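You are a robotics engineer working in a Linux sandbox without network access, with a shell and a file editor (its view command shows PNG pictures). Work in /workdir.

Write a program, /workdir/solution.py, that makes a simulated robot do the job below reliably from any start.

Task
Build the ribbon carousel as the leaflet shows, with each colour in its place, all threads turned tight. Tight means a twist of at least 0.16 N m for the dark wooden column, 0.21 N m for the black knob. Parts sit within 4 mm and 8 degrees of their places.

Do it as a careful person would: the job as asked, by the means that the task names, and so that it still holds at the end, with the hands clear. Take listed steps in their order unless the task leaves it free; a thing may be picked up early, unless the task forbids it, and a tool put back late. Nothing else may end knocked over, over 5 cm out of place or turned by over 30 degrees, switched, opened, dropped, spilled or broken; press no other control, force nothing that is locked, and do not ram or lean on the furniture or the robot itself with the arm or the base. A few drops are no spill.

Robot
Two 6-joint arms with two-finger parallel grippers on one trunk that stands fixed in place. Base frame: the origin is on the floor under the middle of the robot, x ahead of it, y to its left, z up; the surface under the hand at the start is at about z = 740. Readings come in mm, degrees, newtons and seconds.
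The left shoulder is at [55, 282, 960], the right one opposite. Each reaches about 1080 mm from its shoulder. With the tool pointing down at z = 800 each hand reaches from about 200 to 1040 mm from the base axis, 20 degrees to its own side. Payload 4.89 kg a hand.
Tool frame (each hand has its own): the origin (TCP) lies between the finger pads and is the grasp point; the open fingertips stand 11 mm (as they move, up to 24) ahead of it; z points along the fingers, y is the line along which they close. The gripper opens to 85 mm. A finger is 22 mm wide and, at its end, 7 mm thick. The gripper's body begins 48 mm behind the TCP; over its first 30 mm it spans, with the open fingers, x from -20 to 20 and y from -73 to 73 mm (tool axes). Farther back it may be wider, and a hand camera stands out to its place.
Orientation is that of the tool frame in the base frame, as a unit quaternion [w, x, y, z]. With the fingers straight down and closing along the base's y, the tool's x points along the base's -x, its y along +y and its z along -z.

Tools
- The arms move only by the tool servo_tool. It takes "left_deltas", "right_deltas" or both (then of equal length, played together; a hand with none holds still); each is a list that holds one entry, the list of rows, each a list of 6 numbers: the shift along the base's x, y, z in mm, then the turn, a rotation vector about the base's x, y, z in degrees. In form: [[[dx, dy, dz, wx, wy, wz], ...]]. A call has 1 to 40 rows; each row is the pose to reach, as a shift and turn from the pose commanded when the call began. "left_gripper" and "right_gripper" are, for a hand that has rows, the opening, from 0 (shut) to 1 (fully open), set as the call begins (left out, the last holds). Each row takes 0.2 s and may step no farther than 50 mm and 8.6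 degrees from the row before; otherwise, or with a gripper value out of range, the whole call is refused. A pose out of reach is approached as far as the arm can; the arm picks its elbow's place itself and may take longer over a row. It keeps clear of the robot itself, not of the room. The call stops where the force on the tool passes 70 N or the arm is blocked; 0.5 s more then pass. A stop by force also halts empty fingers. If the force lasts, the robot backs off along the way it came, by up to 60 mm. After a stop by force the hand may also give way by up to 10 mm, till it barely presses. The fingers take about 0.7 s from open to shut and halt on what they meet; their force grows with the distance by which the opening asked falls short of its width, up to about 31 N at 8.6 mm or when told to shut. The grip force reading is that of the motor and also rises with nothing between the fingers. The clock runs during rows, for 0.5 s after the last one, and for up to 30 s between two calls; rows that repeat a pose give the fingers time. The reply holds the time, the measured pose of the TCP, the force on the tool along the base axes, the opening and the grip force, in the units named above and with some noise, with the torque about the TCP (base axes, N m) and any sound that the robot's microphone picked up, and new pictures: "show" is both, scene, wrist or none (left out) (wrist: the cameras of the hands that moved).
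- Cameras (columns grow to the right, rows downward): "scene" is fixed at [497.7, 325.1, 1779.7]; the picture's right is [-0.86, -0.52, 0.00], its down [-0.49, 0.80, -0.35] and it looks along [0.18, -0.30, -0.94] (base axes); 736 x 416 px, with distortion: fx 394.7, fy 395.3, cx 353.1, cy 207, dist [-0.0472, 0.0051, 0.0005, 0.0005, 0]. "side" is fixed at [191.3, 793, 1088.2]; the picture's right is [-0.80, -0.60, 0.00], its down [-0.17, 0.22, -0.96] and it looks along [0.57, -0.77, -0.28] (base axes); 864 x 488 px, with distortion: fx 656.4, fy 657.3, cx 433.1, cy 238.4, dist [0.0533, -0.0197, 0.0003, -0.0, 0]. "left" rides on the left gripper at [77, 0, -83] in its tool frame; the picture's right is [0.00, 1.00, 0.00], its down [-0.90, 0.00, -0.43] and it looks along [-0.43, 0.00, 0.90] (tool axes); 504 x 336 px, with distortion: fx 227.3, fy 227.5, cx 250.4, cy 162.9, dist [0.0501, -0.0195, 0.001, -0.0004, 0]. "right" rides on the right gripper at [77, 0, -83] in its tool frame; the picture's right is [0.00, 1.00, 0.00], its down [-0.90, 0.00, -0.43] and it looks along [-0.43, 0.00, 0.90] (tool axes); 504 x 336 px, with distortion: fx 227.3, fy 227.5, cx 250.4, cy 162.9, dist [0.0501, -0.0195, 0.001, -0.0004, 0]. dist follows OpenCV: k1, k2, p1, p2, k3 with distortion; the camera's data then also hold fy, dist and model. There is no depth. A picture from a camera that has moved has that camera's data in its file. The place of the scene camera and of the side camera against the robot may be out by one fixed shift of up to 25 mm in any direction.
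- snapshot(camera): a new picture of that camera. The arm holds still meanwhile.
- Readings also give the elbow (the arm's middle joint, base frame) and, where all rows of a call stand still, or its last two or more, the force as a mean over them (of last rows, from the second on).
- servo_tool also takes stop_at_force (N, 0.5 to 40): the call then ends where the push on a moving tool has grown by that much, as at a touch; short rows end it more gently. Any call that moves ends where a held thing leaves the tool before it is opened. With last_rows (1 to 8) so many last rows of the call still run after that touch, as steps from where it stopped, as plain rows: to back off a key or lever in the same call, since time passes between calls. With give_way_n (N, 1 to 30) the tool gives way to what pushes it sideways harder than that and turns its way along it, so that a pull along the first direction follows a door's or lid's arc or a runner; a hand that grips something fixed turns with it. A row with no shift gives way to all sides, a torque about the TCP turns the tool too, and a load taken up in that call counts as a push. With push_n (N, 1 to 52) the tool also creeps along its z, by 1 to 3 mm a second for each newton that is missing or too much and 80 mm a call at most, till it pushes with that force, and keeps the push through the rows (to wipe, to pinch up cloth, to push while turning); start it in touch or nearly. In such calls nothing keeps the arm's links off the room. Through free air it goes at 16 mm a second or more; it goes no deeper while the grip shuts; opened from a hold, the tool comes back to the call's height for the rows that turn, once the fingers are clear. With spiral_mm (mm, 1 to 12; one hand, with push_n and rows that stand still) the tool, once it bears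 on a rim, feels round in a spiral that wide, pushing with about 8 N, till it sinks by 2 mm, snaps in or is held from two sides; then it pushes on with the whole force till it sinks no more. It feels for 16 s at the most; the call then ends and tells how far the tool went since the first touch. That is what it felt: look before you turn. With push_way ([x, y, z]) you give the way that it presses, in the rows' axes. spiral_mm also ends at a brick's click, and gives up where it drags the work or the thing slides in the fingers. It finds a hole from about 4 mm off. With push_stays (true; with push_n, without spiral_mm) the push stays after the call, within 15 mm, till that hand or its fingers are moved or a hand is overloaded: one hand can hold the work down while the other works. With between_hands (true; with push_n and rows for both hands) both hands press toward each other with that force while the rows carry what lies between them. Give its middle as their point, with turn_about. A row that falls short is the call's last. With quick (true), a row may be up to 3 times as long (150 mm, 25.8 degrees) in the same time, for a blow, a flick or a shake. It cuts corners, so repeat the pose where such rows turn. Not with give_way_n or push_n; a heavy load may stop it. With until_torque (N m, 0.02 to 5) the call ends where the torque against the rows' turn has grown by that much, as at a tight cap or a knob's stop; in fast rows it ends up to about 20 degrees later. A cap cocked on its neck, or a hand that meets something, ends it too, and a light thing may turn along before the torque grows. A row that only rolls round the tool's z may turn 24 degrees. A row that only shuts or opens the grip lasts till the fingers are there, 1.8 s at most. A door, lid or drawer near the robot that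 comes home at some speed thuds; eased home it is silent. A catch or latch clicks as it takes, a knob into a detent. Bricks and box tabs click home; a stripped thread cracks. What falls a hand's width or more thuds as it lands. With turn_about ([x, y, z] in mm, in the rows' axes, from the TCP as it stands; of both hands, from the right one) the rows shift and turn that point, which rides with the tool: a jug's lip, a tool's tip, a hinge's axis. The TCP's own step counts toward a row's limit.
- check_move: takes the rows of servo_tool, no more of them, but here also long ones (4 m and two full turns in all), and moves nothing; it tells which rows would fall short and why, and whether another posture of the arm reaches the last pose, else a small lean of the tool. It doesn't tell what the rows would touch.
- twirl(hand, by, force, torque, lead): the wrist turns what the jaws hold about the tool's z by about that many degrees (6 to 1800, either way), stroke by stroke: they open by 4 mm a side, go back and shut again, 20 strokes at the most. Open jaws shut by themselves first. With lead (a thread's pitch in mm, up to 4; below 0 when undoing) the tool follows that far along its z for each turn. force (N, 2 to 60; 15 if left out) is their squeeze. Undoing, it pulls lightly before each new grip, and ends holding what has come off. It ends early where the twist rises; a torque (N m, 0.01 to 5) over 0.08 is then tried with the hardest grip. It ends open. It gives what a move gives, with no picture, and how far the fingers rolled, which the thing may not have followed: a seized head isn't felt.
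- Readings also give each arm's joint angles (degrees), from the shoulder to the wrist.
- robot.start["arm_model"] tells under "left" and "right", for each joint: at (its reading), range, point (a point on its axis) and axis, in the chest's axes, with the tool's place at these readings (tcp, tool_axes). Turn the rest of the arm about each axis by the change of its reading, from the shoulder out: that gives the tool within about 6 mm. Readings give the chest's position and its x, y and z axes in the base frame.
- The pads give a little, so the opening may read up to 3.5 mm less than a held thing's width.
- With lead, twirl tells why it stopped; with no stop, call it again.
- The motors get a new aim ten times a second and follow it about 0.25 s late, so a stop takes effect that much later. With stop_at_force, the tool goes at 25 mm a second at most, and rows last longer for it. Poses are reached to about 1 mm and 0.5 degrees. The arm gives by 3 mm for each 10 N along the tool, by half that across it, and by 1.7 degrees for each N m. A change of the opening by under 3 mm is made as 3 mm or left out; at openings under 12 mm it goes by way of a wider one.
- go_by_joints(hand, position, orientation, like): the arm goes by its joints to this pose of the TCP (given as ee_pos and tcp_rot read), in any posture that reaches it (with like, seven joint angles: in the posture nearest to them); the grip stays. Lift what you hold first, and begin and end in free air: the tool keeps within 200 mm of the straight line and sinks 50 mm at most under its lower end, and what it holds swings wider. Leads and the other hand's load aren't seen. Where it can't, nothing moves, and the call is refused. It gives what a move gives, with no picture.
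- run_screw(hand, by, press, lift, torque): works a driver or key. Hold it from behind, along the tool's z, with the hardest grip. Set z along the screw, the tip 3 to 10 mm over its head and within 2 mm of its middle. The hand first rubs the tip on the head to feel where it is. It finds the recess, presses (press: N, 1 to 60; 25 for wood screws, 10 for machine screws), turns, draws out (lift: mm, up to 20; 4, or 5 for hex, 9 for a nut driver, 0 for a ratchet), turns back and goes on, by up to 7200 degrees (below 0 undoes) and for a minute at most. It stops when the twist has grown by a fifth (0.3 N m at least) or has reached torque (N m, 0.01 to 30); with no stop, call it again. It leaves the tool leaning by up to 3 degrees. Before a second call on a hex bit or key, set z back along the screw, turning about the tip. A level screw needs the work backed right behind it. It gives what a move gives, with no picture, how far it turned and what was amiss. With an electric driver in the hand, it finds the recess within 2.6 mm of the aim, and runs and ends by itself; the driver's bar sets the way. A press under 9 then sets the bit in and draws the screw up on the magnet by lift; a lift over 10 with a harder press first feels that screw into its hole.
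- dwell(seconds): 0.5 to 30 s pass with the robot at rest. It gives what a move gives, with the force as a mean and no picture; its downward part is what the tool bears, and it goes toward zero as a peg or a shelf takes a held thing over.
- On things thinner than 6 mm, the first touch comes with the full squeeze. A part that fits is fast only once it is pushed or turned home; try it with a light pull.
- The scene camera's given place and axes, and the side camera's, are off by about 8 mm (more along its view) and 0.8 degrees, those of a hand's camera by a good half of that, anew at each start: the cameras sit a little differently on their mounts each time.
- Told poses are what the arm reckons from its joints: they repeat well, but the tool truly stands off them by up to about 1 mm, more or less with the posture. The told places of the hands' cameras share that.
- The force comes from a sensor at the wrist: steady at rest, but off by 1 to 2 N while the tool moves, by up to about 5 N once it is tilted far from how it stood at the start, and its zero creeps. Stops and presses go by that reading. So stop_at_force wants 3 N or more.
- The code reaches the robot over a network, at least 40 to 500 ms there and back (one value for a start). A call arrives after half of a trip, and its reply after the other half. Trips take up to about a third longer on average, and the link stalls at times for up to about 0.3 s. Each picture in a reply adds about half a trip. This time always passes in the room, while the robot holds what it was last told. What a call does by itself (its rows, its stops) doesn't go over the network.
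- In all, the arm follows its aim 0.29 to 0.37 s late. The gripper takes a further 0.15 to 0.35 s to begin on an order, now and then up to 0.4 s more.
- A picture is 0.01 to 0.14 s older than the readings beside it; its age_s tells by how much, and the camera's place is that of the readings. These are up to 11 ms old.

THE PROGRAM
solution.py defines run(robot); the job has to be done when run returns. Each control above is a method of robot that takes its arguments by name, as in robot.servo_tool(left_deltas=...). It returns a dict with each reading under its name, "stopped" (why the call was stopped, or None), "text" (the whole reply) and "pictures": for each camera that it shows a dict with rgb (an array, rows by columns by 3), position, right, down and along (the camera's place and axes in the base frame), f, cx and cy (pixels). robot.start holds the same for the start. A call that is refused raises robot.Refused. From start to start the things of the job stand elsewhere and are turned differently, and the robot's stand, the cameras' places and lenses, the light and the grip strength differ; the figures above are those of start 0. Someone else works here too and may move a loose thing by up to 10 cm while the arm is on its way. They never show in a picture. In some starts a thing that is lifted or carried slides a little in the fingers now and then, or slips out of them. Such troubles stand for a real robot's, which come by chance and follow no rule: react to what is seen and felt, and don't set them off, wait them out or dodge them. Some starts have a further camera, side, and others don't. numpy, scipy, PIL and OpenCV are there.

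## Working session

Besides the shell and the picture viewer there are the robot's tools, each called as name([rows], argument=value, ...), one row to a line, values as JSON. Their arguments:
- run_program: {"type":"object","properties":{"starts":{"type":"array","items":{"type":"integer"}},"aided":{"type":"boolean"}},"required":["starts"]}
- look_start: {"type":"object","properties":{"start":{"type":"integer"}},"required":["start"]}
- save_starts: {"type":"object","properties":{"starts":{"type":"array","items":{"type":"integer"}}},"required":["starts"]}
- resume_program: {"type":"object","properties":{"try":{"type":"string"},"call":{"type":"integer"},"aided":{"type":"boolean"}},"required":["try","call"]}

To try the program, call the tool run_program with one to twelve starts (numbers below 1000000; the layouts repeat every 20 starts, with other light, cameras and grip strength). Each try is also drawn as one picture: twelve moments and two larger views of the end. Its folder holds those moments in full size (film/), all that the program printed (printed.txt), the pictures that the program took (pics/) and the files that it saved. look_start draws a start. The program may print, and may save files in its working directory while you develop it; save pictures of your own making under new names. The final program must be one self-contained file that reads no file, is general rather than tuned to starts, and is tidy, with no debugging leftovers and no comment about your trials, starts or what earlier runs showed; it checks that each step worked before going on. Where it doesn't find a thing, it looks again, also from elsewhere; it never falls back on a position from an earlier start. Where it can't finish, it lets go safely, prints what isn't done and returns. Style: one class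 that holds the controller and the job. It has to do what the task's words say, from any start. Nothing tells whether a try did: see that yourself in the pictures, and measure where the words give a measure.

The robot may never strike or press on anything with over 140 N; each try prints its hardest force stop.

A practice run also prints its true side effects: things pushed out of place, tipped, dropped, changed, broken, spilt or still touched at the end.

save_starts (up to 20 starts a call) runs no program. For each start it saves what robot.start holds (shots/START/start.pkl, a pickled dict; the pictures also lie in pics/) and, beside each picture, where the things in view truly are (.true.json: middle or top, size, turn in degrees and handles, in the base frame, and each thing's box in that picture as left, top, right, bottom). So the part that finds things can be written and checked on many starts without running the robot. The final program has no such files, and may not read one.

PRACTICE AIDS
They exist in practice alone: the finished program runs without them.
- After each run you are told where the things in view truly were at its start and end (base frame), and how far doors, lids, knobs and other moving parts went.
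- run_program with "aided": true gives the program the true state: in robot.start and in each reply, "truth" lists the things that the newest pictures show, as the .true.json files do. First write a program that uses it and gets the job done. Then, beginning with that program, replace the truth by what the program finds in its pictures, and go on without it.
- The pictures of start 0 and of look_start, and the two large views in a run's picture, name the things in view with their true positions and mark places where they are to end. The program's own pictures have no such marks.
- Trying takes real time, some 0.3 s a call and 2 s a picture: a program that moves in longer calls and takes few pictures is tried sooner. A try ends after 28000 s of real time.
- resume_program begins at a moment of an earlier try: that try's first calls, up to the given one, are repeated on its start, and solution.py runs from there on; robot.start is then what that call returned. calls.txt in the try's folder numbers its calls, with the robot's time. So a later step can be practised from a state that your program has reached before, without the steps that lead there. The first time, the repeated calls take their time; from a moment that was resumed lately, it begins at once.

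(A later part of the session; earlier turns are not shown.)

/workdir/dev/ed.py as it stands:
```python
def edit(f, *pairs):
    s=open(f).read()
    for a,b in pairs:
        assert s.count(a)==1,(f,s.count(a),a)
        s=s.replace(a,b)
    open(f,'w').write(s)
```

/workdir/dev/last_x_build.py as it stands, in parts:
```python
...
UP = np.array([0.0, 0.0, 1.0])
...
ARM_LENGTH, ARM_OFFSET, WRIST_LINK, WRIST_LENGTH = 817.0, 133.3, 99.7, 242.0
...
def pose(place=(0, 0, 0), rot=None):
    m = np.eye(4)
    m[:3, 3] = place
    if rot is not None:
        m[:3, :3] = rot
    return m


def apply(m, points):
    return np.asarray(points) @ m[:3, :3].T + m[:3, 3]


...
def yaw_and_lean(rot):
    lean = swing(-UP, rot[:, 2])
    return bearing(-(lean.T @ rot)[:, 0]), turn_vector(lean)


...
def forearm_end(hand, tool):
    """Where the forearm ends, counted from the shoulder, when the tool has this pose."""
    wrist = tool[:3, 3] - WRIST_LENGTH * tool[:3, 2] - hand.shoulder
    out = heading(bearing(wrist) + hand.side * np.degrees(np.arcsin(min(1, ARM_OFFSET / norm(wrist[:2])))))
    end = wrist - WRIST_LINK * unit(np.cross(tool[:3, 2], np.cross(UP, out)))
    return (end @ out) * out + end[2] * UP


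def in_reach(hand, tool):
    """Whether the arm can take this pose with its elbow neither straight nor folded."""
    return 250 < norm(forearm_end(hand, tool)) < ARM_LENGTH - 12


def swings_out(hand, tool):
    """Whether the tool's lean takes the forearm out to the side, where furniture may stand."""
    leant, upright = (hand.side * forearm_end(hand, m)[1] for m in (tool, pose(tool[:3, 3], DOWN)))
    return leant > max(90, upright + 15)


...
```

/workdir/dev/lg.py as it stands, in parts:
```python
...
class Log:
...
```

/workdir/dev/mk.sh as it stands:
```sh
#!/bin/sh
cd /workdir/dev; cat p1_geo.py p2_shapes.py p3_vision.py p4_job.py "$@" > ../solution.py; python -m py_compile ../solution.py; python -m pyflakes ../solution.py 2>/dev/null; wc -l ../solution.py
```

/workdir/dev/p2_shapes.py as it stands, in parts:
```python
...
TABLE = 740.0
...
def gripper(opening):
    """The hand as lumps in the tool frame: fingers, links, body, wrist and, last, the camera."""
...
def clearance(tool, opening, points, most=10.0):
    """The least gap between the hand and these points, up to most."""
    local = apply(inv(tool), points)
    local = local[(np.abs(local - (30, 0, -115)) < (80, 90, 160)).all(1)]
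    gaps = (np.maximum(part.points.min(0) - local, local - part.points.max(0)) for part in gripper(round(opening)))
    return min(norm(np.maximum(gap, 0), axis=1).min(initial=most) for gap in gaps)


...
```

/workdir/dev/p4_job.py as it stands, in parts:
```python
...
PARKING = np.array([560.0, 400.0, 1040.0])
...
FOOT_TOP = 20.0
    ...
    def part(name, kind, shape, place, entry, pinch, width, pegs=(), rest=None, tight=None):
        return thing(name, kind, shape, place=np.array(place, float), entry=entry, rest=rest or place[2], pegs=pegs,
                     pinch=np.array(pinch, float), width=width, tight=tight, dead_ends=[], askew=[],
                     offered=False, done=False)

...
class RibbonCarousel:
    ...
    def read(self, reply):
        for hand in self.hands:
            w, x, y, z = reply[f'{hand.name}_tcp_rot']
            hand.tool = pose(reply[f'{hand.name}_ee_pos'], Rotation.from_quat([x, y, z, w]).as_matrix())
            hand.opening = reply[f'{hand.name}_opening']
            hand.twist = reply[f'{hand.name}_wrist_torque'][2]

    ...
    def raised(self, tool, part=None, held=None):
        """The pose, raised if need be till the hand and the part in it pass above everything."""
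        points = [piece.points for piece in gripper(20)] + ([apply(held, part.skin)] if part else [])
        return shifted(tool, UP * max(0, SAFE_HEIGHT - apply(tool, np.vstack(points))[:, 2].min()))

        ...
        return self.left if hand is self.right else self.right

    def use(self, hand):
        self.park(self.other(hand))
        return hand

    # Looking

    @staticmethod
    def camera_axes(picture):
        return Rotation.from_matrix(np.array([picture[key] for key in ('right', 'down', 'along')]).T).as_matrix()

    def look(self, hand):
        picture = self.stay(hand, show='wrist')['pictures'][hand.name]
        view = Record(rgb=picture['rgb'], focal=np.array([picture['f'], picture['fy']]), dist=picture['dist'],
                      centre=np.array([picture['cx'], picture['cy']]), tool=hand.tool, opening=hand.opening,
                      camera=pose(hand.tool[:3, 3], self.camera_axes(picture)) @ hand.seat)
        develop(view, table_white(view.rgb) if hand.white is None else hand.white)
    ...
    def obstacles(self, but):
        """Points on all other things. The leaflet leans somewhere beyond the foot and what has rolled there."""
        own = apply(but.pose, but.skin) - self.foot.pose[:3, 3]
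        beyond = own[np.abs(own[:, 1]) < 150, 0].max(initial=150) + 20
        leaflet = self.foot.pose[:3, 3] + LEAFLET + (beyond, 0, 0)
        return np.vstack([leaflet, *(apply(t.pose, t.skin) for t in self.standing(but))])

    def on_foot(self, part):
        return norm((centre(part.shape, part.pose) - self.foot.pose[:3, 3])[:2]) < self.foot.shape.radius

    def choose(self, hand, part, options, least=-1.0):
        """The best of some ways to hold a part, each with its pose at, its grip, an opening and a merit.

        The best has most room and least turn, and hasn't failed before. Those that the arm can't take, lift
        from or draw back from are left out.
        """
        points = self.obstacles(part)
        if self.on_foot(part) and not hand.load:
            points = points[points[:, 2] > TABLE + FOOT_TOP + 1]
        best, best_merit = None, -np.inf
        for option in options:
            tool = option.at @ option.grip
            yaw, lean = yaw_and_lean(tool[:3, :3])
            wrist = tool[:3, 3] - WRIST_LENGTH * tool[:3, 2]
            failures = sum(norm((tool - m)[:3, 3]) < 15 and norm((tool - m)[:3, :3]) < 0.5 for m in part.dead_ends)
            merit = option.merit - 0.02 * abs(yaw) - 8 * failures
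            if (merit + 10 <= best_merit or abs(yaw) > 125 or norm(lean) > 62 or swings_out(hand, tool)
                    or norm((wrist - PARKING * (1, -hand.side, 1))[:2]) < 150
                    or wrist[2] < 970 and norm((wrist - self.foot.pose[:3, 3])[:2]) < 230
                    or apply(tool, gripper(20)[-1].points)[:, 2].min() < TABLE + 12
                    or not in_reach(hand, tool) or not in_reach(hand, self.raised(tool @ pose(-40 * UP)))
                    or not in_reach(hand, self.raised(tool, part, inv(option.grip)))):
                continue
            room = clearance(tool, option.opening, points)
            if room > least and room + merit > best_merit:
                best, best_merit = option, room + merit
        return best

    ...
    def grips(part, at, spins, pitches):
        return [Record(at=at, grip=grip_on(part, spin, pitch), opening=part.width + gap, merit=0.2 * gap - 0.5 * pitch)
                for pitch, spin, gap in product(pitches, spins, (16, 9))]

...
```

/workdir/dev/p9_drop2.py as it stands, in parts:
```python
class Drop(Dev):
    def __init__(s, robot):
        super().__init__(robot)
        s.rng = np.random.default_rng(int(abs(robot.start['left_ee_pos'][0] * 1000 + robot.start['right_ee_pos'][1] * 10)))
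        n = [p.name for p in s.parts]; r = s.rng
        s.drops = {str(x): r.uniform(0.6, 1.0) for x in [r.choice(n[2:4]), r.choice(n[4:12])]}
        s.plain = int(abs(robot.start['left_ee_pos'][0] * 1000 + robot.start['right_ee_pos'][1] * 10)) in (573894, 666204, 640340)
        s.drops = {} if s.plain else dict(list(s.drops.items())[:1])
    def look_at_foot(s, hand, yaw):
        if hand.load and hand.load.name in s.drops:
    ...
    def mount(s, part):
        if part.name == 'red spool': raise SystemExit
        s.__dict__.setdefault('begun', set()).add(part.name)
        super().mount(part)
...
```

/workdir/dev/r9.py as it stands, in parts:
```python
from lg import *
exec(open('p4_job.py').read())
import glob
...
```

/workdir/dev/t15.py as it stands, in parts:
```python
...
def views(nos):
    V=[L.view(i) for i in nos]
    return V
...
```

```bash
cd /workdir/dev && python - <<'EOF'
from ed import edit
s=open('p4_job.py').read()
a=s.index("    def choose(self"); b=s.index("    @staticmethod\n    def grips(")
new='''    def manageable(self, hand, tool, points):
        """Whether the arm can take this pose and draw back from it, clear of these points and of the other arm."""
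        yaw, lean = yaw_and_lean(tool[:3, :3])
        wrist = tool[:3, 3] - WRIST_LENGTH * tool[:3, 2]
        joints = np.linspace(hand.shoulder + forearm_end(hand, tool), wrist, 3)
        return (abs(yaw) <= 125 and norm(lean) <= 62 and not swings_out(hand, tool)
                and in_reach(hand, tool) and in_reach(hand, self.raised(tool @ pose(-40 * UP)))
                and norm((wrist - PARKING * (1, -hand.side, 1))[:2]) > 150
                and (wrist[2] > 970 or norm((wrist - self.foot.pose[:3, 3])[:2]) > 230)
                and apply(tool, gripper(20)[-1].points)[:, 2].min() > TABLE + 12
                and norm(points[:, None] - joints, axis=2).min() > 90)

    def choose(self, hand, part, options, least=-1.0):
        """The best of some ways to hold a part, each with its pose at, its grip, an opening and a merit.

        The best has most room and least turn, and hasn't failed before. One that has failed twice is left out.
        """
        points = self.obstacles(part)
        if self.on_foot(part) and not hand.load:
            points = points[points[:, 2] > TABLE + FOOT_TOP + 1]
        best, best_merit = None, -np.inf
        for option in options:
            tool = option.at @ option.grip
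            failures = sum(norm((tool - m)[:3, 3]) < 15 and norm((tool - m)[:3, :3]) < 0.5 for m in part.dead_ends)
            merit = option.merit - 0.02 * abs(yaw_and_lean(tool[:3, :3])[0]) - 8 * failures
            if (merit + 10 > best_merit and failures < 2 and self.manageable(hand, tool, points)
                    and in_reach(hand, self.raised(tool, part, inv(option.grip)))):
                room = clearance(tool, option.opening, points)
                if room > least and room + merit > best_merit:
                    best, best_merit = option, room + merit
        return best

'''
open('p4_job.py','w').write(s[:a]+new+s[b:])
EOF
grep -n "dead_ends" p4_job.py; sed -n 1,60p t9.py | head -70
```

```text
37:                     pinch=np.array(pinch, float), width=width, tight=tight, dead_ends=[], askew=[],
435:            failures = sum(norm((tool - m)[:3, 3]) < 15 and norm((tool - m)[:3, :3]) < 0.5 for m in part.dead_ends)
478:        part.dead_ends.append(option.at @ option.grip)
506:        part.dead_ends.clear()
560:        part.dead_ends.clear()
600:            if part.kind == 'knob' and len(part.dead_ends) > 1:
import sys, json, glob, pickle, time; sys.path.insert(0, '/workdir')
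from solution import *
def world(s):
    T = []
    for f in glob.glob(f'/workdir/shots/{s}/pics/*.true.json'):
        d = json.load(open(f))
        for t in (d if isinstance(d, list) else d['things']):
            if not any(u['name'] == t['name'] and u['centre'] == t['centre'] for u in T): T.append(t)
    c = RibbonCarousel(Record(start=pickle.load(open(f'/workdir/shots/{s}/start.pkl', 'rb'))))
    f = next(t for t in T if 'foot' in t['name']); c.foot.pose = pose((*f['centre'][:2], 740), spun(f['yaw'] + 90))
    sp = [t for t in T if 'spindle' in t['name']]
    for p in c.parts:
        t = sp.pop() if p.kind == 'spindle' and sp else next((t for t in T if (p.name.split()[0] + ' ribbon' if p.kind == 'spool' else p.kind) in t['name']), None)
        if t is None: print('missing', p.name); continue
        m = np.array(t['centre'])
        p.pose = pose(m - UP * p.shape.height / 2)
        if p.kind == 'cover': p.pose = pose(m - 13.5 * heading(t['yaw'] + 90) - 4.5 * UP, spun(t['yaw'] + 90))
        c.note_spot(p)
    return c
if __name__ == '__main__':
  for s in range(20):
    c = world(s); out = []; t0 = time.time()
    for p in c.parts:
        h = c.hand_for(p)
        pitches = [q for q in (0, 12, 24, 35) if c.choose(h, p, c.seatings(p, grip_on(p, 0, q)), 2)]
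        o = c.choose(h, p, c.grips(p, p.pose, range(0, 360, 120 if p.kind == 'cover' else 15), pitches or [0]))
        i = c.choose(h, p, c.seatings(p, o.grip))
        r1 = clearance(o.at @ o.grip, o.opening, c.obstacles(p)); r2 = clearance(i.at @ i.grip, i.opening, c.obstacles(p))
        pitch = round(180 - tilt(o.grip))
        if pitch or not pitches or min(r1, r2) < 4: out.append(f"{p.name[:7]} p{pitch}{'' if pitches else '!'} r{r1:.0f}/{r2:.0f} y{yaw_and_lean((i.at @ i.grip)[:3, :3])[0]:.0f}")
        p.mounted = pose(p.place); c.set_foot(c.foot.pose)
    print(s, '%.1fs' % (time.time() - t0), '; '.join(out))
```

```bash
cd /workdir/dev && cp sol_033.py ../solution.py && python t9.py | sed -E 's/ [0-9.]+s//' > /tmp/a.txt; sh mk.sh; python t9.py | sed -E 's/ [0-9.]+s//' > /tmp/b.txt; diff /tmp/a.txt /tmp/b.txt && echo "same plans in all 20 layouts"; wc -l /tmp/b.txt; awk 'length>120' ../solution.py; python - <<'EOF'
from ed import edit
edit('p9_drop2.py',
("""        s.drops = {} if s.plain else dict(list(s.drops.items())[:1])
""","""        s.drops = {str(x): r.uniform(0.3, 1.0) for x in [r.choice(n[1:4]), r.choice(n[4:6])]}
"""),("part.name == 'red spool'","part.name == 'purple spool'"))
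EOF
sh mk.sh p9_dev.py p9_drop2.py
```

```text
1440 ../solution.py
same plans in all 20 layouts
20 /tmp/b.txt
1545 ../solution.py
```

run_program(starts=[265,267,268,269,270,271,272,273,274,275], aided=true)

```text
start 265: the program ran to its end; ended at 848 s after 402 calls; force stops 0; side effects: none; picture: runs/036_start265/film.png
truly, at the start (base frame, mm): carousel foot middle [651.0, 91.0, 758.0], turned -59.0 degrees; wooden spindle middle [539.0, -307.0, 807.0], turned -84.0 degrees; wooden spindle middle [613.0, -299.0, 807.0], turned -84.0 degrees; wooden spindle middle [688.0, -291.0, 807.0], turned -84.0 degrees; purple ribbon spool middle [533.0, 350.0, 767.0], turned 94.0 degrees; yellow ribbon spool middle [766.0, 500.0, 765.0], turned -84.0 degrees; red ribbon spool middle [679.0, 325.0, 761.0], turned -84.0 degrees; teal ribbon spool middle [500.0, 493.0, 760.0], turned -173.0 degrees; pink ribbon spool middle [628.0, 429.0, 756.0], turned -83.0 degrees; blue ribbon spool middle [707.0, 420.0, 761.0], turned 106.0 degrees; orange ribbon spool middle [747.0, 356.0, 760.0], turned 104.0 degrees; green ribbon spool middle [609.0, 322.0, 756.0], turned 142.0 degrees; three-armed cover middle [734.0, -161.0, 760.0], turned -84.0 degrees; dark wooden column middle [590.0, -221.0, 808.0], turned -84.0 degrees; black knob middle [529.0, -226.0, 758.0], turned 147.0 degrees; carousel parts board middle [649.0, -205.0, 751.0], turned -84.0 degrees
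truly, at the end (base frame, mm): carousel foot middle [651.0, 91.0, 758.0], turned -59.0 degrees; wooden spindle middle [603.0, 117.0, 821.0], turned -83.0 degrees; wooden spindle middle [651.0, 37.0, 821.0], turned -57.0 degrees; wooden spindle middle [697.0, 118.0, 821.0], turned -83.0 degrees; purple ribbon spool middle [533.0, 350.0, 767.0], turned 94.0 degrees; yellow ribbon spool middle [766.0, 500.0, 765.0], turned -84.0 degrees; red ribbon spool middle [604.0, 117.0, 791.0], turned -82.0 degrees; teal ribbon spool middle [500.0, 493.0, 760.0], turned -173.0 degrees; pink ribbon spool middle [628.0, 429.0, 756.0], turned -83.0 degrees; blue ribbon spool middle [652.0, 37.0, 791.0], turned -150.0 degrees; orange ribbon spool middle [747.0, 356.0, 760.0], turned 104.0 degrees; green ribbon spool middle [609.0, 322.0, 756.0], turned 142.0 degrees; three-armed cover middle [734.0, -161.0, 760.0], turned -84.0 degrees; dark wooden column middle [651.0, 91.0, 823.0], turned -84.0 degrees; black knob middle [528.0, -226.0, 758.0], turned 147.0 degrees; closet door middle [527.0, -616.0, 1056.0], slid to 880.0 (shut 0.0, open 880.0)
truly, parts that move: closet door slides from 0 (shut) to 880 (open) mm: 880 at the start, 880 to 880 on the way, 880 at the end
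Trouble: the right spindle left the fingers.
Trouble: the blue spool left the fingers.
RECOVERED ALL

start 267: the program ran to its end; ended at 774 s after 376 calls; force stops 0; side effects: none; picture: runs/036_start267/film.png
truly, at the start (base frame, mm): carousel foot middle [712.0, -48.0, 758.0], turned 22.0 degrees; wooden spindle middle [534.0, -406.0, 807.0], turned -88.0 degrees; wooden spindle middle [609.0, -403.0, 807.0], turned -88.0 degrees; wooden spindle middle [684.0, -400.0, 807.0], turned -88.0 degrees; purple ribbon spool middle [570.0, 307.0, 767.0], turned -21.0 degrees; yellow ribbon spool middle [755.0, 408.0, 765.0], turned -86.0 degrees; red ribbon spool middle [684.0, 244.0, 761.0], turned 154.0 degrees; teal ribbon spool middle [477.0, 380.0, 758.0], turned 75.0 degrees; pink ribbon spool middle [662.0, 414.0, 756.0], turned -132.0 degrees; blue ribbon spool middle [662.0, 337.0, 761.0], turned -91.0 degrees; orange ribbon spool middle [766.0, 268.0, 760.0], turned 11.0 degrees; green ribbon spool middle [586.0, 205.0, 756.0], turned -106.0 degrees; three-armed cover middle [738.0, -273.0, 760.0], turned -88.0 degrees; dark wooden column middle [591.0, -324.0, 808.0], turned -88.0 degrees; black knob middle [464.0, -451.0, 756.0], turned -59.0 degrees; carousel parts board middle [650.0, -311.0, 751.0], turned -88.0 degrees
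truly, at the end (base frame, mm): carousel foot middle [712.0, -48.0, 758.0], turned 22.0 degrees; wooden spindle middle [678.0, -90.0, 821.0], turned -81.0 degrees; wooden spindle middle [765.0, -56.0, 821.0], turned -57.0 degrees; wooden spindle middle [692.0, 2.0, 821.0], turned -66.0 degrees; purple ribbon spool middle [570.0, 307.0, 767.0], turned -21.0 degrees; yellow ribbon spool middle [755.0, 408.0, 765.0], turned -86.0 degrees; red ribbon spool middle [678.0, -90.0, 791.0], turned 176.0 degrees; teal ribbon spool middle [477.0, 380.0, 758.0], turned 75.0 degrees; pink ribbon spool middle [662.0, 414.0, 756.0], turned -132.0 degrees; blue ribbon spool middle [766.0, -56.0, 791.0], turned 84.0 degrees; orange ribbon spool middle [766.0, 268.0, 760.0], turned 11.0 degrees; green ribbon spool middle [586.0, 205.0, 756.0], turned -106.0 degrees; three-armed cover middle [738.0, -273.0, 760.0], turned -88.0 degrees; dark wooden column middle [712.0, -48.0, 823.0], turned -81.0 degrees; black knob middle [464.0, -451.0, 756.0], turned -59.0 degrees; ribbon carousel leaflet middle [988.0, -65.0, 873.0], turned -75.0 degrees
truly, parts that move: closet door slides from 0 (shut) to 880 (open) mm: 880 at the start, 880 to 880 on the way, 880 at the end
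Trouble: the right spindle left the fingers.
Trouble: the blue spool left the fingers.
RECOVERED ALL

start 268: the program ran to its end; ended at 718 s after 363 calls; force stops 0; side effects: none; picture: runs/036_start268/film.png
truly, at the start (base frame, mm): carousel foot middle [776.0, 83.0, 758.0], turned -93.0 degrees; wooden spindle middle [639.0, -288.0, 807.0], turned -92.0 degrees; wooden spindle middle [714.0, -290.0, 807.0], turned -92.0 degrees; wooden spindle middle [789.0, -293.0, 807.0], turned -92.0 degrees; purple ribbon spool middle [647.0, 374.0, 767.0], turned 59.0 degrees; yellow ribbon spool middle [840.0, 505.0, 765.0], turned -97.0 degrees; red ribbon spool middle [739.0, 327.0, 761.0], turned -98.0 degrees; teal ribbon spool middle [656.0, 474.0, 760.0], turned -79.0 degrees; pink ribbon spool middle [735.0, 508.0, 756.0], turned -61.0 degrees; blue ribbon spool middle [746.0, 413.0, 761.0], turned -88.0 degrees; orange ribbon spool middle [828.0, 389.0, 760.0], turned -24.0 degrees; green ribbon spool middle [651.0, 278.0, 755.0], turned -122.0 degrees; three-armed cover middle [851.0, -169.0, 760.0], turned -92.0 degrees; dark wooden column middle [701.0, -210.0, 808.0], turned -92.0 degrees; black knob middle [853.0, -302.0, 758.0], turned 26.0 degrees; ribbon spool board middle [746.0, 413.0, 743.0], turned -88.0 degrees
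truly, at the end (base frame, mm): carousel foot middle [776.0, 83.0, 758.0], turned -93.0 degrees; wooden spindle middle [746.0, 37.0, 821.0], turned -81.0 degrees; wooden spindle middle [830.0, 80.0, 821.0], turned -57.0 degrees; wooden spindle middle [751.0, 131.0, 821.0], turned -95.0 degrees; purple ribbon spool middle [647.0, 374.0, 767.0], turned 59.0 degrees; yellow ribbon spool middle [840.0, 505.0, 765.0], turned -97.0 degrees; red ribbon spool middle [802.0, 111.0, 775.0], turned 65.0 degrees; teal ribbon spool middle [656.0, 474.0, 760.0], turned -79.0 degrees; pink ribbon spool middle [735.0, 508.0, 756.0], turned -61.0 degrees; blue ribbon spool middle [747.0, 38.0, 791.0], turned -76.0 degrees; orange ribbon spool middle [828.0, 389.0, 760.0], turned -24.0 degrees; green ribbon spool middle [651.0, 278.0, 755.0], turned -122.0 degrees; three-armed cover middle [851.0, -169.0, 760.0], turned -92.0 degrees; dark wooden column middle [776.0, 83.0, 823.0], turned -95.0 degrees; black knob middle [853.0, -302.0, 758.0], turned 26.0 degrees; closet door middle [627.0, -616.0, 1056.0], slid to 880.0 (shut 0.0, open 880.0)
truly, parts that move: closet door slides from 0 (shut) to 880 (open) mm: 880 at the start, 880 to 880 on the way, 880 at the end
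Trouble: the back spindle left the fingers.
Trouble: the red spool left the fingers.
Trouble: the fingers did not get round the red spool.
Trouble: something is in the way to the red spool.
Trouble: something is in the way to the red spool.
Trouble: something is in the way to the red spool.
Trouble: something is in the way to the red spool.
Trouble: the fingers did not get round the red spool.
Trouble: the fingers did not get round the red spool.
Not done: red spool, purple spool, orange spool, teal spool, yellow spool, green spool, pink spool, cover, black knob.

start 269: the program ran to its end; ended at 733 s after 341 calls; force stops 0; side effects: none; picture: runs/036_start269/film.png
truly, at the start (base frame, mm): carousel foot middle [553.0, 93.0, 758.0], turned 16.0 degrees; wooden spindle middle [506.0, -314.0, 807.0], turned -78.0 degrees; wooden spindle middle [579.0, -299.0, 807.0], turned -78.0 degrees; wooden spindle middle [653.0, -283.0, 807.0], turned -78.0 degrees; purple ribbon spool middle [463.0, 492.0, 767.0], turned -105.0 degrees; yellow ribbon spool middle [710.0, 521.0, 765.0], turned -94.0 degrees; red ribbon spool middle [605.0, 333.0, 761.0], turned -90.0 degrees; teal ribbon spool middle [430.0, 416.0, 758.0], turned 164.0 degrees; pink ribbon spool middle [710.0, 326.0, 756.0], turned -3.0 degrees; blue ribbon spool middle [605.0, 415.0, 761.0], turned -90.0 degrees; orange ribbon spool middle [706.0, 452.0, 760.0], turned -176.0 degrees; green ribbon spool middle [461.0, 326.0, 756.0], turned 83.0 degrees; three-armed cover middle [684.0, -149.0, 760.0], turned -78.0 degrees; dark wooden column middle [548.0, -224.0, 808.0], turned -78.0 degrees; black knob middle [475.0, -244.0, 758.0], turned 155.0 degrees; ribbon spool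 board middle [605.0, 415.0, 743.0], turned -90.0 degrees
truly, at the end (base frame, mm): carousel foot middle [552.0, 92.0, 758.0], turned 16.0 degrees; wooden spindle middle [515.0, 54.0, 821.0], turned -77.0 degrees; wooden spindle middle [605.0, 79.0, 821.0], turned -77.0 degrees; wooden spindle middle [538.0, 144.0, 821.0], turned -120.0 degrees; purple ribbon spool middle [463.0, 492.0, 767.0], turned -105.0 degrees; yellow ribbon spool middle [710.0, 521.0, 765.0], turned -94.0 degrees; red ribbon spool middle [515.0, 54.0, 791.0], turned -74.0 degrees; teal ribbon spool middle [430.0, 416.0, 758.0], turned 164.0 degrees; pink ribbon spool middle [710.0, 326.0, 756.0], turned -3.0 degrees; blue ribbon spool middle [605.0, 79.0, 791.0], turned -105.0 degrees; orange ribbon spool middle [706.0, 452.0, 760.0], turned -176.0 degrees; green ribbon spool middle [461.0, 326.0, 756.0], turned 83.0 degrees; three-armed cover middle [684.0, -148.0, 760.0], turned -78.0 degrees; dark wooden column middle [552.0, 92.0, 823.0], turned -77.0 degrees; black knob middle [475.0, -244.0, 758.0], turned 155.0 degrees; closet door middle [477.0, -616.0, 1056.0], slid to 880.0 (shut 0.0, open 880.0)
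truly, parts that move: closet door slides from 0 (shut) to 880 (open) mm: 880 at the start, 880 to 880 on the way, 880 at the end
Trouble: the back spindle left the fingers.
Trouble: the blue spool left the fingers.
RECOVERED ALL

start 270: the program ran to its end; ended at 666 s after 346 calls; force stops 0; side effects: none; picture: runs/036_start270/film.png
truly, at the start (base frame, mm): carousel foot middle [733.0, -63.0, 758.0], turned 16.0 degrees; wooden spindle middle [535.0, -405.0, 807.0], turned -90.0 degrees; wooden spindle middle [610.0, -405.0, 807.0], turned -90.0 degrees; wooden spindle middle [685.0, -405.0, 807.0], turned -90.0 degrees; purple ribbon spool middle [717.0, 452.0, 765.0], turned -96.0 degrees; yellow ribbon spool middle [761.0, 238.0, 765.0], turned 84.0 degrees; red ribbon spool middle [655.0, 233.0, 761.0], turned -90.0 degrees; teal ribbon spool middle [493.0, 362.0, 760.0], turned 172.0 degrees; pink ribbon spool middle [636.0, 403.0, 756.0], turned -117.0 degrees; blue ribbon spool middle [618.0, 315.0, 761.0], turned -11.0 degrees; orange ribbon spool middle [722.0, 317.0, 760.0], turned 22.0 degrees; green ribbon spool middle [505.0, 193.0, 756.0], turned 123.0 degrees; three-armed cover middle [744.0, -280.0, 760.0], turned -90.0 degrees; dark wooden column middle [595.0, -325.0, 808.0], turned -90.0 degrees; black knob middle [623.0, -247.0, 758.0], turned 97.0 degrees; ribbon spool board middle [655.0, 315.0, 743.0], turned -90.0 degrees
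truly, at the end (base frame, mm): carousel foot middle [733.0, -63.0, 758.0], turned 16.0 degrees; wooden spindle middle [695.0, -102.0, 821.0], turned -89.0 degrees; wooden spindle middle [785.0, -76.0, 821.0], turned -84.0 degrees; wooden spindle middle [717.0, -11.0, 821.0], turned -122.0 degrees; purple ribbon spool middle [717.0, 452.0, 765.0], turned -96.0 degrees; yellow ribbon spool middle [761.0, 238.0, 765.0], turned 84.0 degrees; red ribbon spool middle [696.0, -102.0, 791.0], turned -89.0 degrees; teal ribbon spool middle [493.0, 362.0, 760.0], turned 172.0 degrees; pink ribbon spool middle [636.0, 403.0, 756.0], turned -117.0 degrees; blue ribbon spool middle [785.0, -77.0, 791.0], turned 18.0 degrees; orange ribbon spool middle [722.0, 317.0, 760.0], turned 22.0 degrees; green ribbon spool middle [505.0, 193.0, 756.0], turned 123.0 degrees; three-armed cover middle [744.0, -280.0, 761.0], turned -90.0 degrees; dark wooden column middle [733.0, -63.0, 823.0], turned -89.0 degrees; black knob middle [623.0, -247.0, 758.0], turned 97.0 degrees; ribbon carousel leaflet middle [999.0, -31.0, 873.0], turned -95.0 degrees
truly, parts that move: closet door slides from 0 (shut) to 880 (open) mm: 880 at the start, 880 to 880 on the way, 880 at the end
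Trouble: the back spindle left the fingers.
Trouble: the blue spool left the fingers.
RECOVERED ALL

start 271: the program ran to its end; ended at 688 s after 333 calls; force stops 0; side effects: none; picture: runs/036_start271/film.png
truly, at the start (base frame, mm): carousel foot middle [678.0, 82.0, 758.0], turned -110.0 degrees; wooden spindle middle [585.0, -305.0, 807.0], turned -90.0 degrees; wooden spindle middle [660.0, -305.0, 807.0], turned -90.0 degrees; wooden spindle middle [735.0, -305.0, 807.0], turned -90.0 degrees; purple ribbon spool middle [565.0, 328.0, 767.0], turned -39.0 degrees; yellow ribbon spool middle [745.0, 511.0, 765.0], turned 28.0 degrees; red ribbon spool middle [664.0, 335.0, 761.0], turned -168.0 degrees; teal ribbon spool middle [572.0, 531.0, 760.0], turned 7.0 degrees; pink ribbon spool middle [803.0, 345.0, 756.0], turned 52.0 degrees; blue ribbon spool middle [716.0, 418.0, 761.0], turned -141.0 degrees; orange ribbon spool middle [788.0, 433.0, 760.0], turned 179.0 degrees; green ribbon spool middle [654.0, 532.0, 756.0], turned 31.0 degrees; three-armed cover middle [794.0, -180.0, 760.0], turned -90.0 degrees; dark wooden column middle [645.0, -225.0, 808.0], turned -90.0 degrees; black knob middle [576.0, -64.0, 755.0], turned -167.0 degrees; carousel parts board middle [705.0, -215.0, 751.0], turned -90.0 degrees
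truly, at the end (base frame, mm): carousel foot middle [678.0, 82.0, 758.0], turned -110.0 degrees; wooden spindle middle [637.0, 48.0, 821.0], turned -96.0 degrees; wooden spindle middle [729.0, 63.0, 821.0], turned -83.0 degrees; wooden spindle middle [669.0, 136.0, 821.0], turned -81.0 degrees; purple ribbon spool middle [565.0, 328.0, 767.0], turned -39.0 degrees; yellow ribbon spool middle [745.0, 511.0, 765.0], turned 28.0 degrees; red ribbon spool middle [669.0, 136.0, 791.0], turned 145.0 degrees; teal ribbon spool middle [572.0, 531.0, 760.0], turned 7.0 degrees; pink ribbon spool middle [803.0, 345.0, 756.0], turned 52.0 degrees; blue ribbon spool middle [637.0, 48.0, 791.0], turned -142.0 degrees; orange ribbon spool middle [788.0, 433.0, 760.0], turned 179.0 degrees; green ribbon spool middle [654.0, 532.0, 756.0], turned 31.0 degrees; three-armed cover middle [794.0, -180.0, 760.0], turned -90.0 degrees; dark wooden column middle [678.0, 82.0, 823.0], turned -96.0 degrees; black knob middle [576.0, -64.0, 755.0], turned -167.0 degrees; closet door middle [577.0, -616.0, 1056.0], slid to 880.0 (shut 0.0, open 880.0)
truly, parts that move: closet door slides from 0 (shut) to 880 (open) mm: 880 at the start, 880 to 880 on the way, 880 at the end
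Trouble: the back spindle left the fingers.
Trouble: the blue spool left the fingers.
RECOVERED ALL

start 272: the program ran to its end; ended at 700 s after 365 calls; force stops 0; side effects: none; picture: runs/036_start272/film.png
truly, at the start (base frame, mm): carousel foot middle [615.0, 48.0, 758.0], turned -175.0 degrees; wooden spindle middle [522.0, -299.0, 807.0], turned -91.0 degrees; wooden spindle middle [597.0, -300.0, 807.0], turned -91.0 degrees; wooden spindle middle [672.0, -302.0, 807.0], turned -91.0 degrees; purple ribbon spool middle [584.0, 433.0, 767.0], turned -95.0 degrees; yellow ribbon spool middle [764.0, 510.0, 765.0], turned -123.0 degrees; red ribbon spool middle [607.0, 329.0, 761.0], turned 140.0 degrees; teal ribbon spool middle [544.0, 533.0, 760.0], turned 2.0 degrees; pink ribbon spool middle [652.0, 483.0, 756.0], turned -177.0 degrees; blue ribbon spool middle [655.0, 415.0, 761.0], turned -90.0 degrees; orange ribbon spool middle [730.0, 361.0, 760.0], turned 47.0 degrees; green ribbon spool middle [509.0, 335.0, 756.0], turned -86.0 degrees; three-armed cover middle [733.0, -178.0, 760.0], turned -91.0 degrees; dark wooden column middle [584.0, -220.0, 808.0], turned -91.0 degrees; black knob middle [567.0, -169.0, 758.0], turned 43.0 degrees; carousel parts board middle [644.0, -211.0, 751.0], turned -91.0 degrees
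truly, at the end (base frame, mm): carousel foot middle [614.0, 48.0, 758.0], turned -176.0 degrees; wooden spindle middle [659.0, 78.0, 821.0], turned -87.0 degrees; wooden spindle middle [566.0, 71.0, 821.0], turned 151.0 degrees; wooden spindle middle [618.0, -6.0, 821.0], turned -82.0 degrees; purple ribbon spool middle [584.0, 433.0, 767.0], turned -95.0 degrees; yellow ribbon spool middle [764.0, 510.0, 765.0], turned -123.0 degrees; red ribbon spool middle [659.0, 78.0, 791.0], turned 142.0 degrees; teal ribbon spool middle [544.0, 533.0, 760.0], turned 2.0 degrees; pink ribbon spool middle [652.0, 483.0, 756.0], turned -177.0 degrees; blue ribbon spool middle [566.0, 71.0, 791.0], turned -105.0 degrees; orange ribbon spool middle [730.0, 361.0, 760.0], turned 47.0 degrees; green ribbon spool middle [509.0, 335.0, 756.0], turned -86.0 degrees; three-armed cover middle [733.0, -178.0, 760.0], turned -91.0 degrees; dark wooden column middle [614.0, 48.0, 823.0], turned -87.0 degrees; black knob middle [567.0, -169.0, 758.0], turned 43.0 degrees; closet door middle [527.0, -616.0, 1056.0], slid to 880.0 (shut 0.0, open 880.0)
truly, parts that move: closet door slides from 0 (shut) to 880 (open) mm: 880 at the start, 880 to 880 on the way, 880 at the end
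Trouble: the right spindle left the fingers.
Trouble: the blue spool has moved.
Trouble: the blue spool left the fingers.
RECOVERED ALL

start 273: the program ran to its end; ended at 795 s after 387 calls; force stops 0; side effects: none; picture: runs/036_start273/film.png
truly, at the start (base frame, mm): carousel foot middle [664.0, 100.0, 758.0], turned -174.0 degrees; wooden spindle middle [582.0, -271.0, 807.0], turned -95.0 degrees; wooden spindle middle [657.0, -278.0, 807.0], turned -95.0 degrees; wooden spindle middle [732.0, -285.0, 807.0], turned -95.0 degrees; purple ribbon spool middle [543.0, 487.0, 767.0], turned -81.0 degrees; yellow ribbon spool middle [786.0, 494.0, 765.0], turned 101.0 degrees; red ribbon spool middle [665.0, 329.0, 761.0], turned 95.0 degrees; teal ribbon spool middle [626.0, 536.0, 760.0], turned -10.0 degrees; pink ribbon spool middle [705.0, 497.0, 756.0], turned -90.0 degrees; blue ribbon spool middle [669.0, 410.0, 761.0], turned 141.0 degrees; orange ribbon spool middle [817.0, 362.0, 760.0], turned 180.0 degrees; green ribbon spool middle [535.0, 285.0, 755.0], turned 140.0 degrees; three-armed cover middle [802.0, -167.0, 760.0], turned -95.0 degrees; dark wooden column middle [650.0, -197.0, 808.0], turned -95.0 degrees; black knob middle [555.0, -95.0, 758.0], turned 144.0 degrees; carousel parts board middle [710.0, -193.0, 751.0], turned -95.0 degrees
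truly, at the end (base frame, mm): carousel foot middle [664.0, 99.0, 758.0], turned -174.0 degrees; wooden spindle middle [615.0, 122.0, 821.0], turned 107.0 degrees; wooden spindle middle [670.0, 46.0, 821.0], turned -91.0 degrees; wooden spindle middle [708.0, 131.0, 821.0], turned -95.0 degrees; purple ribbon spool middle [543.0, 487.0, 767.0], turned -81.0 degrees; yellow ribbon spool middle [786.0, 494.0, 765.0], turned 101.0 degrees; red ribbon spool middle [708.0, 131.0, 791.0], turned 146.0 degrees; teal ribbon spool middle [626.0, 536.0, 760.0], turned -10.0 degrees; pink ribbon spool middle [705.0, 497.0, 756.0], turned -90.0 degrees; blue ribbon spool middle [615.0, 122.0, 791.0], turned 144.0 degrees; orange ribbon spool middle [817.0, 362.0, 760.0], turned 180.0 degrees; green ribbon spool middle [535.0, 285.0, 755.0], turned 140.0 degrees; three-armed cover middle [802.0, -167.0, 760.0], turned -95.0 degrees; dark wooden column middle [664.0, 99.0, 823.0], turned -90.0 degrees; black knob middle [555.0, -95.0, 758.0], turned 144.0 degrees; closet door middle [577.0, -616.0, 1056.0], slid to 880.0 (shut 0.0, open 880.0)
truly, parts that move: closet door slides from 0 (shut) to 880 (open) mm: 880 at the start, 880 to 880 on the way, 880 at the end
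Trouble: the right spindle left the fingers.
Trouble: the red spool left the fingers.
RECOVERED ALL

start 274: the program ran to its end; ended at 782 s after 397 calls; force stops 0; side effects: none; picture: runs/036_start274/film.png
truly, at the start (base frame, mm): carousel foot middle [601.0, 81.0, 758.0], turned -41.0 degrees; wooden spindle middle [539.0, -279.0, 807.0], turned -91.0 degrees; wooden spindle middle [614.0, -281.0, 807.0], turned -91.0 degrees; wooden spindle middle [689.0, -283.0, 807.0], turned -91.0 degrees; purple ribbon spool middle [491.0, 457.0, 767.0], turned 20.0 degrees; yellow ribbon spool middle [742.0, 338.0, 765.0], turned 77.0 degrees; red ribbon spool middle [655.0, 333.0, 761.0], turned -90.0 degrees; teal ribbon spool middle [719.0, 548.0, 759.0], turned -96.0 degrees; pink ribbon spool middle [621.0, 486.0, 756.0], turned -54.0 degrees; blue ribbon spool middle [655.0, 415.0, 761.0], turned -90.0 degrees; orange ribbon spool middle [727.0, 473.0, 760.0], turned -147.0 degrees; green ribbon spool middle [534.0, 285.0, 755.0], turned 115.0 degrees; three-armed cover middle [751.0, -159.0, 760.0], turned -91.0 degrees; dark wooden column middle [601.0, -201.0, 808.0], turned -91.0 degrees; black knob middle [628.0, -102.0, 758.0], turned -5.0 degrees; carousel parts board middle [661.0, -192.0, 751.0], turned -91.0 degrees
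truly, at the end (base frame, mm): carousel foot middle [601.0, 81.0, 758.0], turned -41.0 degrees; wooden spindle middle [548.0, 91.0, 821.0], turned -98.0 degrees; wooden spindle middle [618.0, 30.0, 821.0], turned -98.0 degrees; wooden spindle middle [637.0, 122.0, 821.0], turned -88.0 degrees; purple ribbon spool middle [491.0, 457.0, 767.0], turned 20.0 degrees; yellow ribbon spool middle [742.0, 338.0, 765.0], turned 77.0 degrees; red ribbon spool middle [548.0, 92.0, 791.0], turned -86.0 degrees; teal ribbon spool middle [719.0, 548.0, 759.0], turned -96.0 degrees; pink ribbon spool middle [621.0, 486.0, 756.0], turned -54.0 degrees; blue ribbon spool middle [618.0, 29.0, 791.0], turned -178.0 degrees; orange ribbon spool middle [727.0, 473.0, 760.0], turned -147.0 degrees; green ribbon spool middle [534.0, 285.0, 755.0], turned 115.0 degrees; three-armed cover middle [751.0, -159.0, 760.0], turned -91.0 degrees; dark wooden column middle [601.0, 81.0, 823.0], turned -88.0 degrees; black knob middle [628.0, -102.0, 758.0], turned -5.0 degrees; closet door middle [527.0, -616.0, 1056.0], slid to 880.0 (shut 0.0, open 880.0)
truly, parts that move: closet door slides from 0 (shut) to 880 (open) mm: 880 at the start, 880 to 880 on the way, 880 at the end
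Trouble: the right spindle left the fingers.
Trouble: the right spindle left the fingers.
Trouble: the blue spool left the fingers.
RECOVERED ALL

start 275: the program ran to its end; ended at 739 s after 363 calls; force stops 0; side effects: none; picture: runs/036_start275/film.png
truly, at the start (base frame, mm): carousel foot middle [574.0, 104.0, 758.0], turned 53.0 degrees; wooden spindle middle [485.0, -305.0, 807.0], turned -90.0 degrees; wooden spindle middle [560.0, -305.0, 807.0], turned -90.0 degrees; wooden spindle middle [635.0, -305.0, 807.0], turned -90.0 degrees; purple ribbon spool middle [515.0, 407.0, 767.0], turned -80.0 degrees; yellow ribbon spool middle [715.0, 507.0, 765.0], turned -49.0 degrees; red ribbon spool middle [605.0, 333.0, 761.0], turned -90.0 degrees; teal ribbon spool middle [429.0, 317.0, 758.0], turned 71.0 degrees; pink ribbon spool middle [564.0, 503.0, 756.0], turned 82.0 degrees; blue ribbon spool middle [605.0, 415.0, 761.0], turned -90.0 degrees; orange ribbon spool middle [708.0, 383.0, 760.0], turned -169.0 degrees; green ribbon spool middle [500.0, 333.0, 756.0], turned -90.0 degrees; three-armed cover middle [694.0, -180.0, 760.0], turned -90.0 degrees; dark wooden column middle [545.0, -225.0, 808.0], turned -90.0 degrees; black knob middle [717.0, -270.0, 758.0], turned 5.0 degrees; carousel parts board middle [605.0, -215.0, 751.0], turned -90.0 degrees
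truly, at the end (base frame, mm): carousel foot middle [574.0, 104.0, 758.0], turned 53.0 degrees; wooden spindle middle [623.0, 125.0, 821.0], turned 45.0 degrees; wooden spindle middle [567.0, 50.0, 821.0], turned -95.0 degrees; wooden spindle middle [531.0, 136.0, 821.0], turned -97.0 degrees; purple ribbon spool middle [515.0, 407.0, 767.0], turned -80.0 degrees; yellow ribbon spool middle [715.0, 507.0, 765.0], turned -49.0 degrees; red ribbon spool middle [567.0, 51.0, 791.0], turned 81.0 degrees; teal ribbon spool middle [429.0, 317.0, 758.0], turned 71.0 degrees; pink ribbon spool middle [564.0, 503.0, 756.0], turned 82.0 degrees; blue ribbon spool middle [624.0, 125.0, 791.0], turned -106.0 degrees; orange ribbon spool middle [708.0, 383.0, 760.0], turned -169.0 degrees; green ribbon spool middle [500.0, 333.0, 756.0], turned -90.0 degrees; three-armed cover middle [694.0, -180.0, 760.0], turned -90.0 degrees; dark wooden column middle [574.0, 104.0, 823.0], turned -97.0 degrees; black knob middle [717.0, -270.0, 758.0], turned 5.0 degrees; closet door middle [477.0, -616.0, 1056.0], slid to 880.0 (shut 0.0, open 880.0)
truly, parts that move: closet door slides from 0 (shut) to 880 (open) mm: 880 at the start, 880 to 880 on the way, 880 at the end
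Trouble: the right spindle left the fingers.
Trouble: the red spool left the fingers.
RECOVERED ALL
```

```bash
cd /workdir && cp dev/sol_033.py solution.py && md5sum solution.py && cp dev/p4_job.py dev/p4_job.bak036; awk '/red spool: DROP/{f=1} f' runs/036_start268/events.txt | grep -vE "tip |begin|confirm" | cut -c1-165 | head -24; cd dev; python - <<'EOF'
from lg import *
L=Log('036_start268')
vs=[i for i,e in enumerate(L.views) if e['stage']=='red spool' and not e['load'] and e['v'].get('fr')=='locate']
ims=[L.views[i]['v']['rgb'][...,::-1] for i in vs[-2:]]
cv2.imwrite('/workdir/view/r10.png',np.hstack(ims))
EOF
```

```text
b192d9f60f224dc2655c32cca0120a04  solution.py
 582 c291 red spool: DROP 0.83 [789.92 117.45 952.3 ] foot [775.57  82.77]
 585 c293 red spool: TROUBLE the red spool left the fingers
 597 c301 red spool: take yaw/lean -0.0 [ 0. -0.  0.] pitch 0.0 open 64 at [801.79 110.9  760.48] tilt 0.0
 612 c309 red spool: TROUBLE the fingers did not get round the red spool
 621 c314 red spool: take yaw/lean -30.0 [ 0. -0.  0.] pitch 0.0 open 64 at [801.81 110.87 760.35] tilt 0.0
 625 c316 red spool: NOTE travel touched [801.8 111.2 902.5] [801.81 110.87 832.35]
 625 c316 red spool: TROUBLE something is in the way to the red spool
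 632 c321 red spool: take yaw/lean 30.0 [ 0. -0.  0.] pitch 0.0 open 64 at [801.97 110.73 760.27] tilt 0.0
 637 c323 red spool: NOTE travel touched [802.6 109.9 899.2] [801.97 110.73 832.27]
 637 c323 red spool: TROUBLE something is in the way to the red spool
 644 c328 red spool: take yaw/lean -60.0 [ 0. -0.  0.] pitch 0.0 open 64 at [801.85 110.83 760.25] tilt 0.0
 651 c330 red spool: NOTE travel touched [801.7 110.7 902.4] [801.85 110.83 832.25]
 651 c330 red spool: TROUBLE something is in the way to the red spool
 660 c335 red spool: take yaw/lean 60.0 [ 0. -0.  0.] pitch 0.0 open 64 at [801.82 110.84 760.24] tilt 0.0
 666 c337 red spool: NOTE travel touched [802.6 111.2 899.2] [801.82 110.84 832.24]
 666 c337 red spool: TROUBLE something is in the way to the red spool
 675 c342 red spool: take yaw/lean -90.0 [ 0. -0.  0.] pitch 0.0 open 64 at [801.71 110.97 760.63] tilt 0.0
 690 c349 red spool: TROUBLE the fingers did not get round the red spool
 698 c354 red spool: take yaw/lean 90.0 [ 0. -0.  0.] pitch 0.0 open 64 at [801.77 110.8  760.52] tilt 0.0
 713 c361 red spool: TROUBLE the fingers did not get round the red spool
```

View /workdir/view/r10.png

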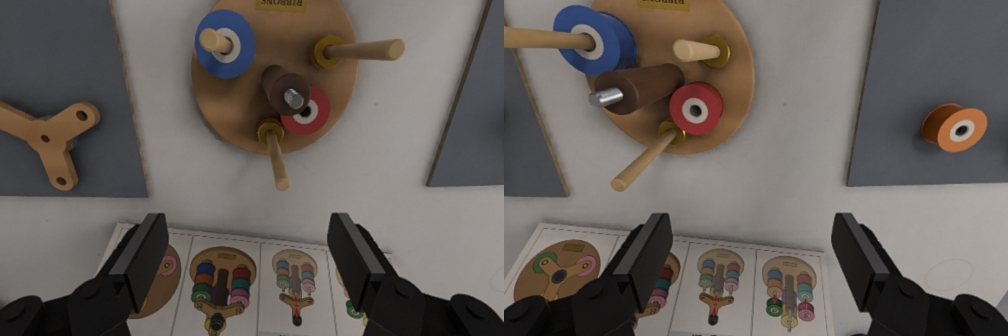

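```bash
cd /workdir && sh dev/mk.sh && cp solution.py dev/sol_037.py && md5sum solution.py && awk 'length>120' solution.py; diff dev/sol_033.py solution.py | grep '^>' | cut -c3-; echo ---; grep -nE "open\(|pickle|truth|import " solution.py; python - <<'EOF'
import ast,re
s=open('/workdir/solution.py').read(); t=ast.parse(s)
names=[n.name for n in ast.walk(t) if isinstance(n,ast.FunctionDef)]+[x.id for n in t.body if isinstance(n,ast.Assign) for g in n.targets for x in ast.walk(g) if isinstance(x,ast.Name)]
print('unused:',[n for n in names if len(re.findall(r'\b'+n+r'\b',s))<2])
EOF
```

```text
1440 ../solution.py
94aadb5a30461503e1343ec45efe4815  solution.py
    beyond = np.array([[0, 0, -9.], [0, 0, 131]])
    return model(lumps, 5, 122, probes, lying=rod_probes(5, range(4, 119, 19), 'pale') + [('pale', -0.5, beyond)])
def uncovered(view, bodies, margin):
    """A mask of the pixels that stay clear of some convex bodies, each given by its corners."""
    mask = np.ones(view.rgb.shape[:2], np.float32)
    for corners in bodies:
        cv2.fillConvexPoly(mask, cv2.convexHull(np.clip(project(view, corners), -9000, 9000).astype(np.int32)), 0)
    return cv2.erode(mask, np.ones((2 * margin + 1, 2 * margin + 1)), borderValue=0)


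    view.free = uncovered(view, [apply(view.tool, np.maximum(part.points, (-99, -99, -60)))
                                 for part in gripper(round(view.opening))[:-2]], 4)
def sifted(view, foot, mounted):
    """A copy of a view in which neither the foot's darker wood nor a mounted part passes for a loose spindle."""
    hue, saturation, _ = view.hsv
    paleness = hue / 3 - saturation / 0.1
    face = project(view, apply(foot, circle(74, 20, 36)))
    face = face[(sample(paint_map(view, 'wood') * view.free, face) > 0.5) & in_picture(view, face)]
    pale = paint_map(view, 'pale')
    if len(face) > 5:
        pale = pale * np.clip((paleness - np.median(sample(paleness, face))) / 0.5 - 0.9, 0, 1)
    free = uncovered(view, [apply(t.pose, part.points) for t in mounted for part in t.shape.lumps], 2)
    return Record(**{**vars(view), 'maps': dict(pale=pale), 'free': view.free * free})


PARKING = np.array([560.0, 400.0, 1040.0])
FOOT_TOP = 20.0
        for first in range(1, len(path), 40):
            shifts = path[first:first + 40] - hand.aim[:3, 3]
            if self.drive(hand, np.hstack([shifts, 0 * shifts]), stop_at_force=force)['stopped']:
                return True
        return False
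        goal = pose(PARKING * (1, hand.side, 1), DOWN)
    def sift(self, part, views):
        if part.kind != 'spindle':
            return views
        return [sifted(view, self.foot.pose, [t for t in self.parts if t.mounted is not None]) for view in views]

        views, others = self.sift(part, views), self.screens(part, start)
            for score, start in search(shape, self.sift(part, views), area, TABLE + level, lying):
    def on_foot(self, part):
        return norm((centre(part.shape, part.pose) - self.foot.pose[:3, 3])[:2]) < self.foot.shape.radius

    def manageable(self, hand, tool, points):
        """Whether the arm can take this pose and draw back from it, clear of these points and of the other arm."""
        yaw, lean = yaw_and_lean(tool[:3, :3])
        wrist = tool[:3, 3] - WRIST_LENGTH * tool[:3, 2]
        joints = np.linspace(hand.shoulder + forearm_end(hand, tool), wrist, 3)
        return (abs(yaw) <= 125 and norm(lean) <= 62 and not swings_out(hand, tool)
                and in_reach(hand, tool) and in_reach(hand, self.raised(tool @ pose(-40 * UP)))
                and norm((wrist - PARKING * (1, -hand.side, 1))[:2]) > 150
                and (wrist[2] > 970 or norm((wrist - self.foot.pose[:3, 3])[:2]) > 230)
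                and apply(tool, gripper(20)[-1].points)[:, 2].min() > TABLE + 12
                and norm(points[:, None] - joints, axis=2).min() > 90)

        The best has most room and least turn, and hasn't failed before. One that has failed twice is left out.
        if self.on_foot(part) and not hand.load:
            points = points[points[:, 2] > TABLE + FOOT_TOP + 1]
            merit = option.merit - 0.02 * abs(yaw_and_lean(tool[:3, :3])[0]) - 8 * failures
            if (merit + 10 > best_merit and failures < 2 and self.manageable(hand, tool, points)
                    and in_reach(hand, self.raised(tool, part, inv(option.grip)))):
                room = clearance(tool, option.opening, points)
                if room > least and room + merit > best_merit:
                    best, best_merit = option, room + merit
        shares = (0.5, 0.3, 0.7, 0.12, 0.88) if part.shape.height > 60 else (0.5,)
            floor = body[between, 2].min(initial=TABLE + (FOOT_TOP if self.on_foot(part) else 6)) + 1.5
        """Sees how the load sits in the fingers now, where it may have slid or swivelled. A spindle is too thin."""
    def tap(self, hand, entry):
        """Feels how far a spindle has slid in the fingers by setting its end gently on its socket's rim."""
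        rim = shifted(entry, 9.5 * unit((entry - self.foot.pose)[:3, 3] * (1, 1, 0))) @ inv(hand.held)
        self.reach(hand, shifted(rim, (hand.aim - rim)[2, 3] * UP))
        if self.feel(hand, [(rim[:3, 3] - 12 * UP, 1.2)]):
            hand.held = hand.held @ pose(UP * (rim - hand.tool)[2, 3])
        self.go(hand, shifted(hand.aim, 6 * UP))

            self.measure_load(hand, view)
            self.travel(hand, shifted(entry(), (30 if part.kind == 'spindle' else 8) * UP) @ inv(hand.held))
            if part.kind == 'spindle':
                self.tap(hand, entry())
---
1:from functools import lru_cache
2:from itertools import combinations_with_replacement, product
3:from types import SimpleNamespace as Record
5:import cv2
6:import numpy as np
7:from numpy.linalg import inv, norm
8:from scipy.spatial import ConvexHull, KDTree
9:from scipy.spatial.transform import Rotation
unused: ['__init__']
```

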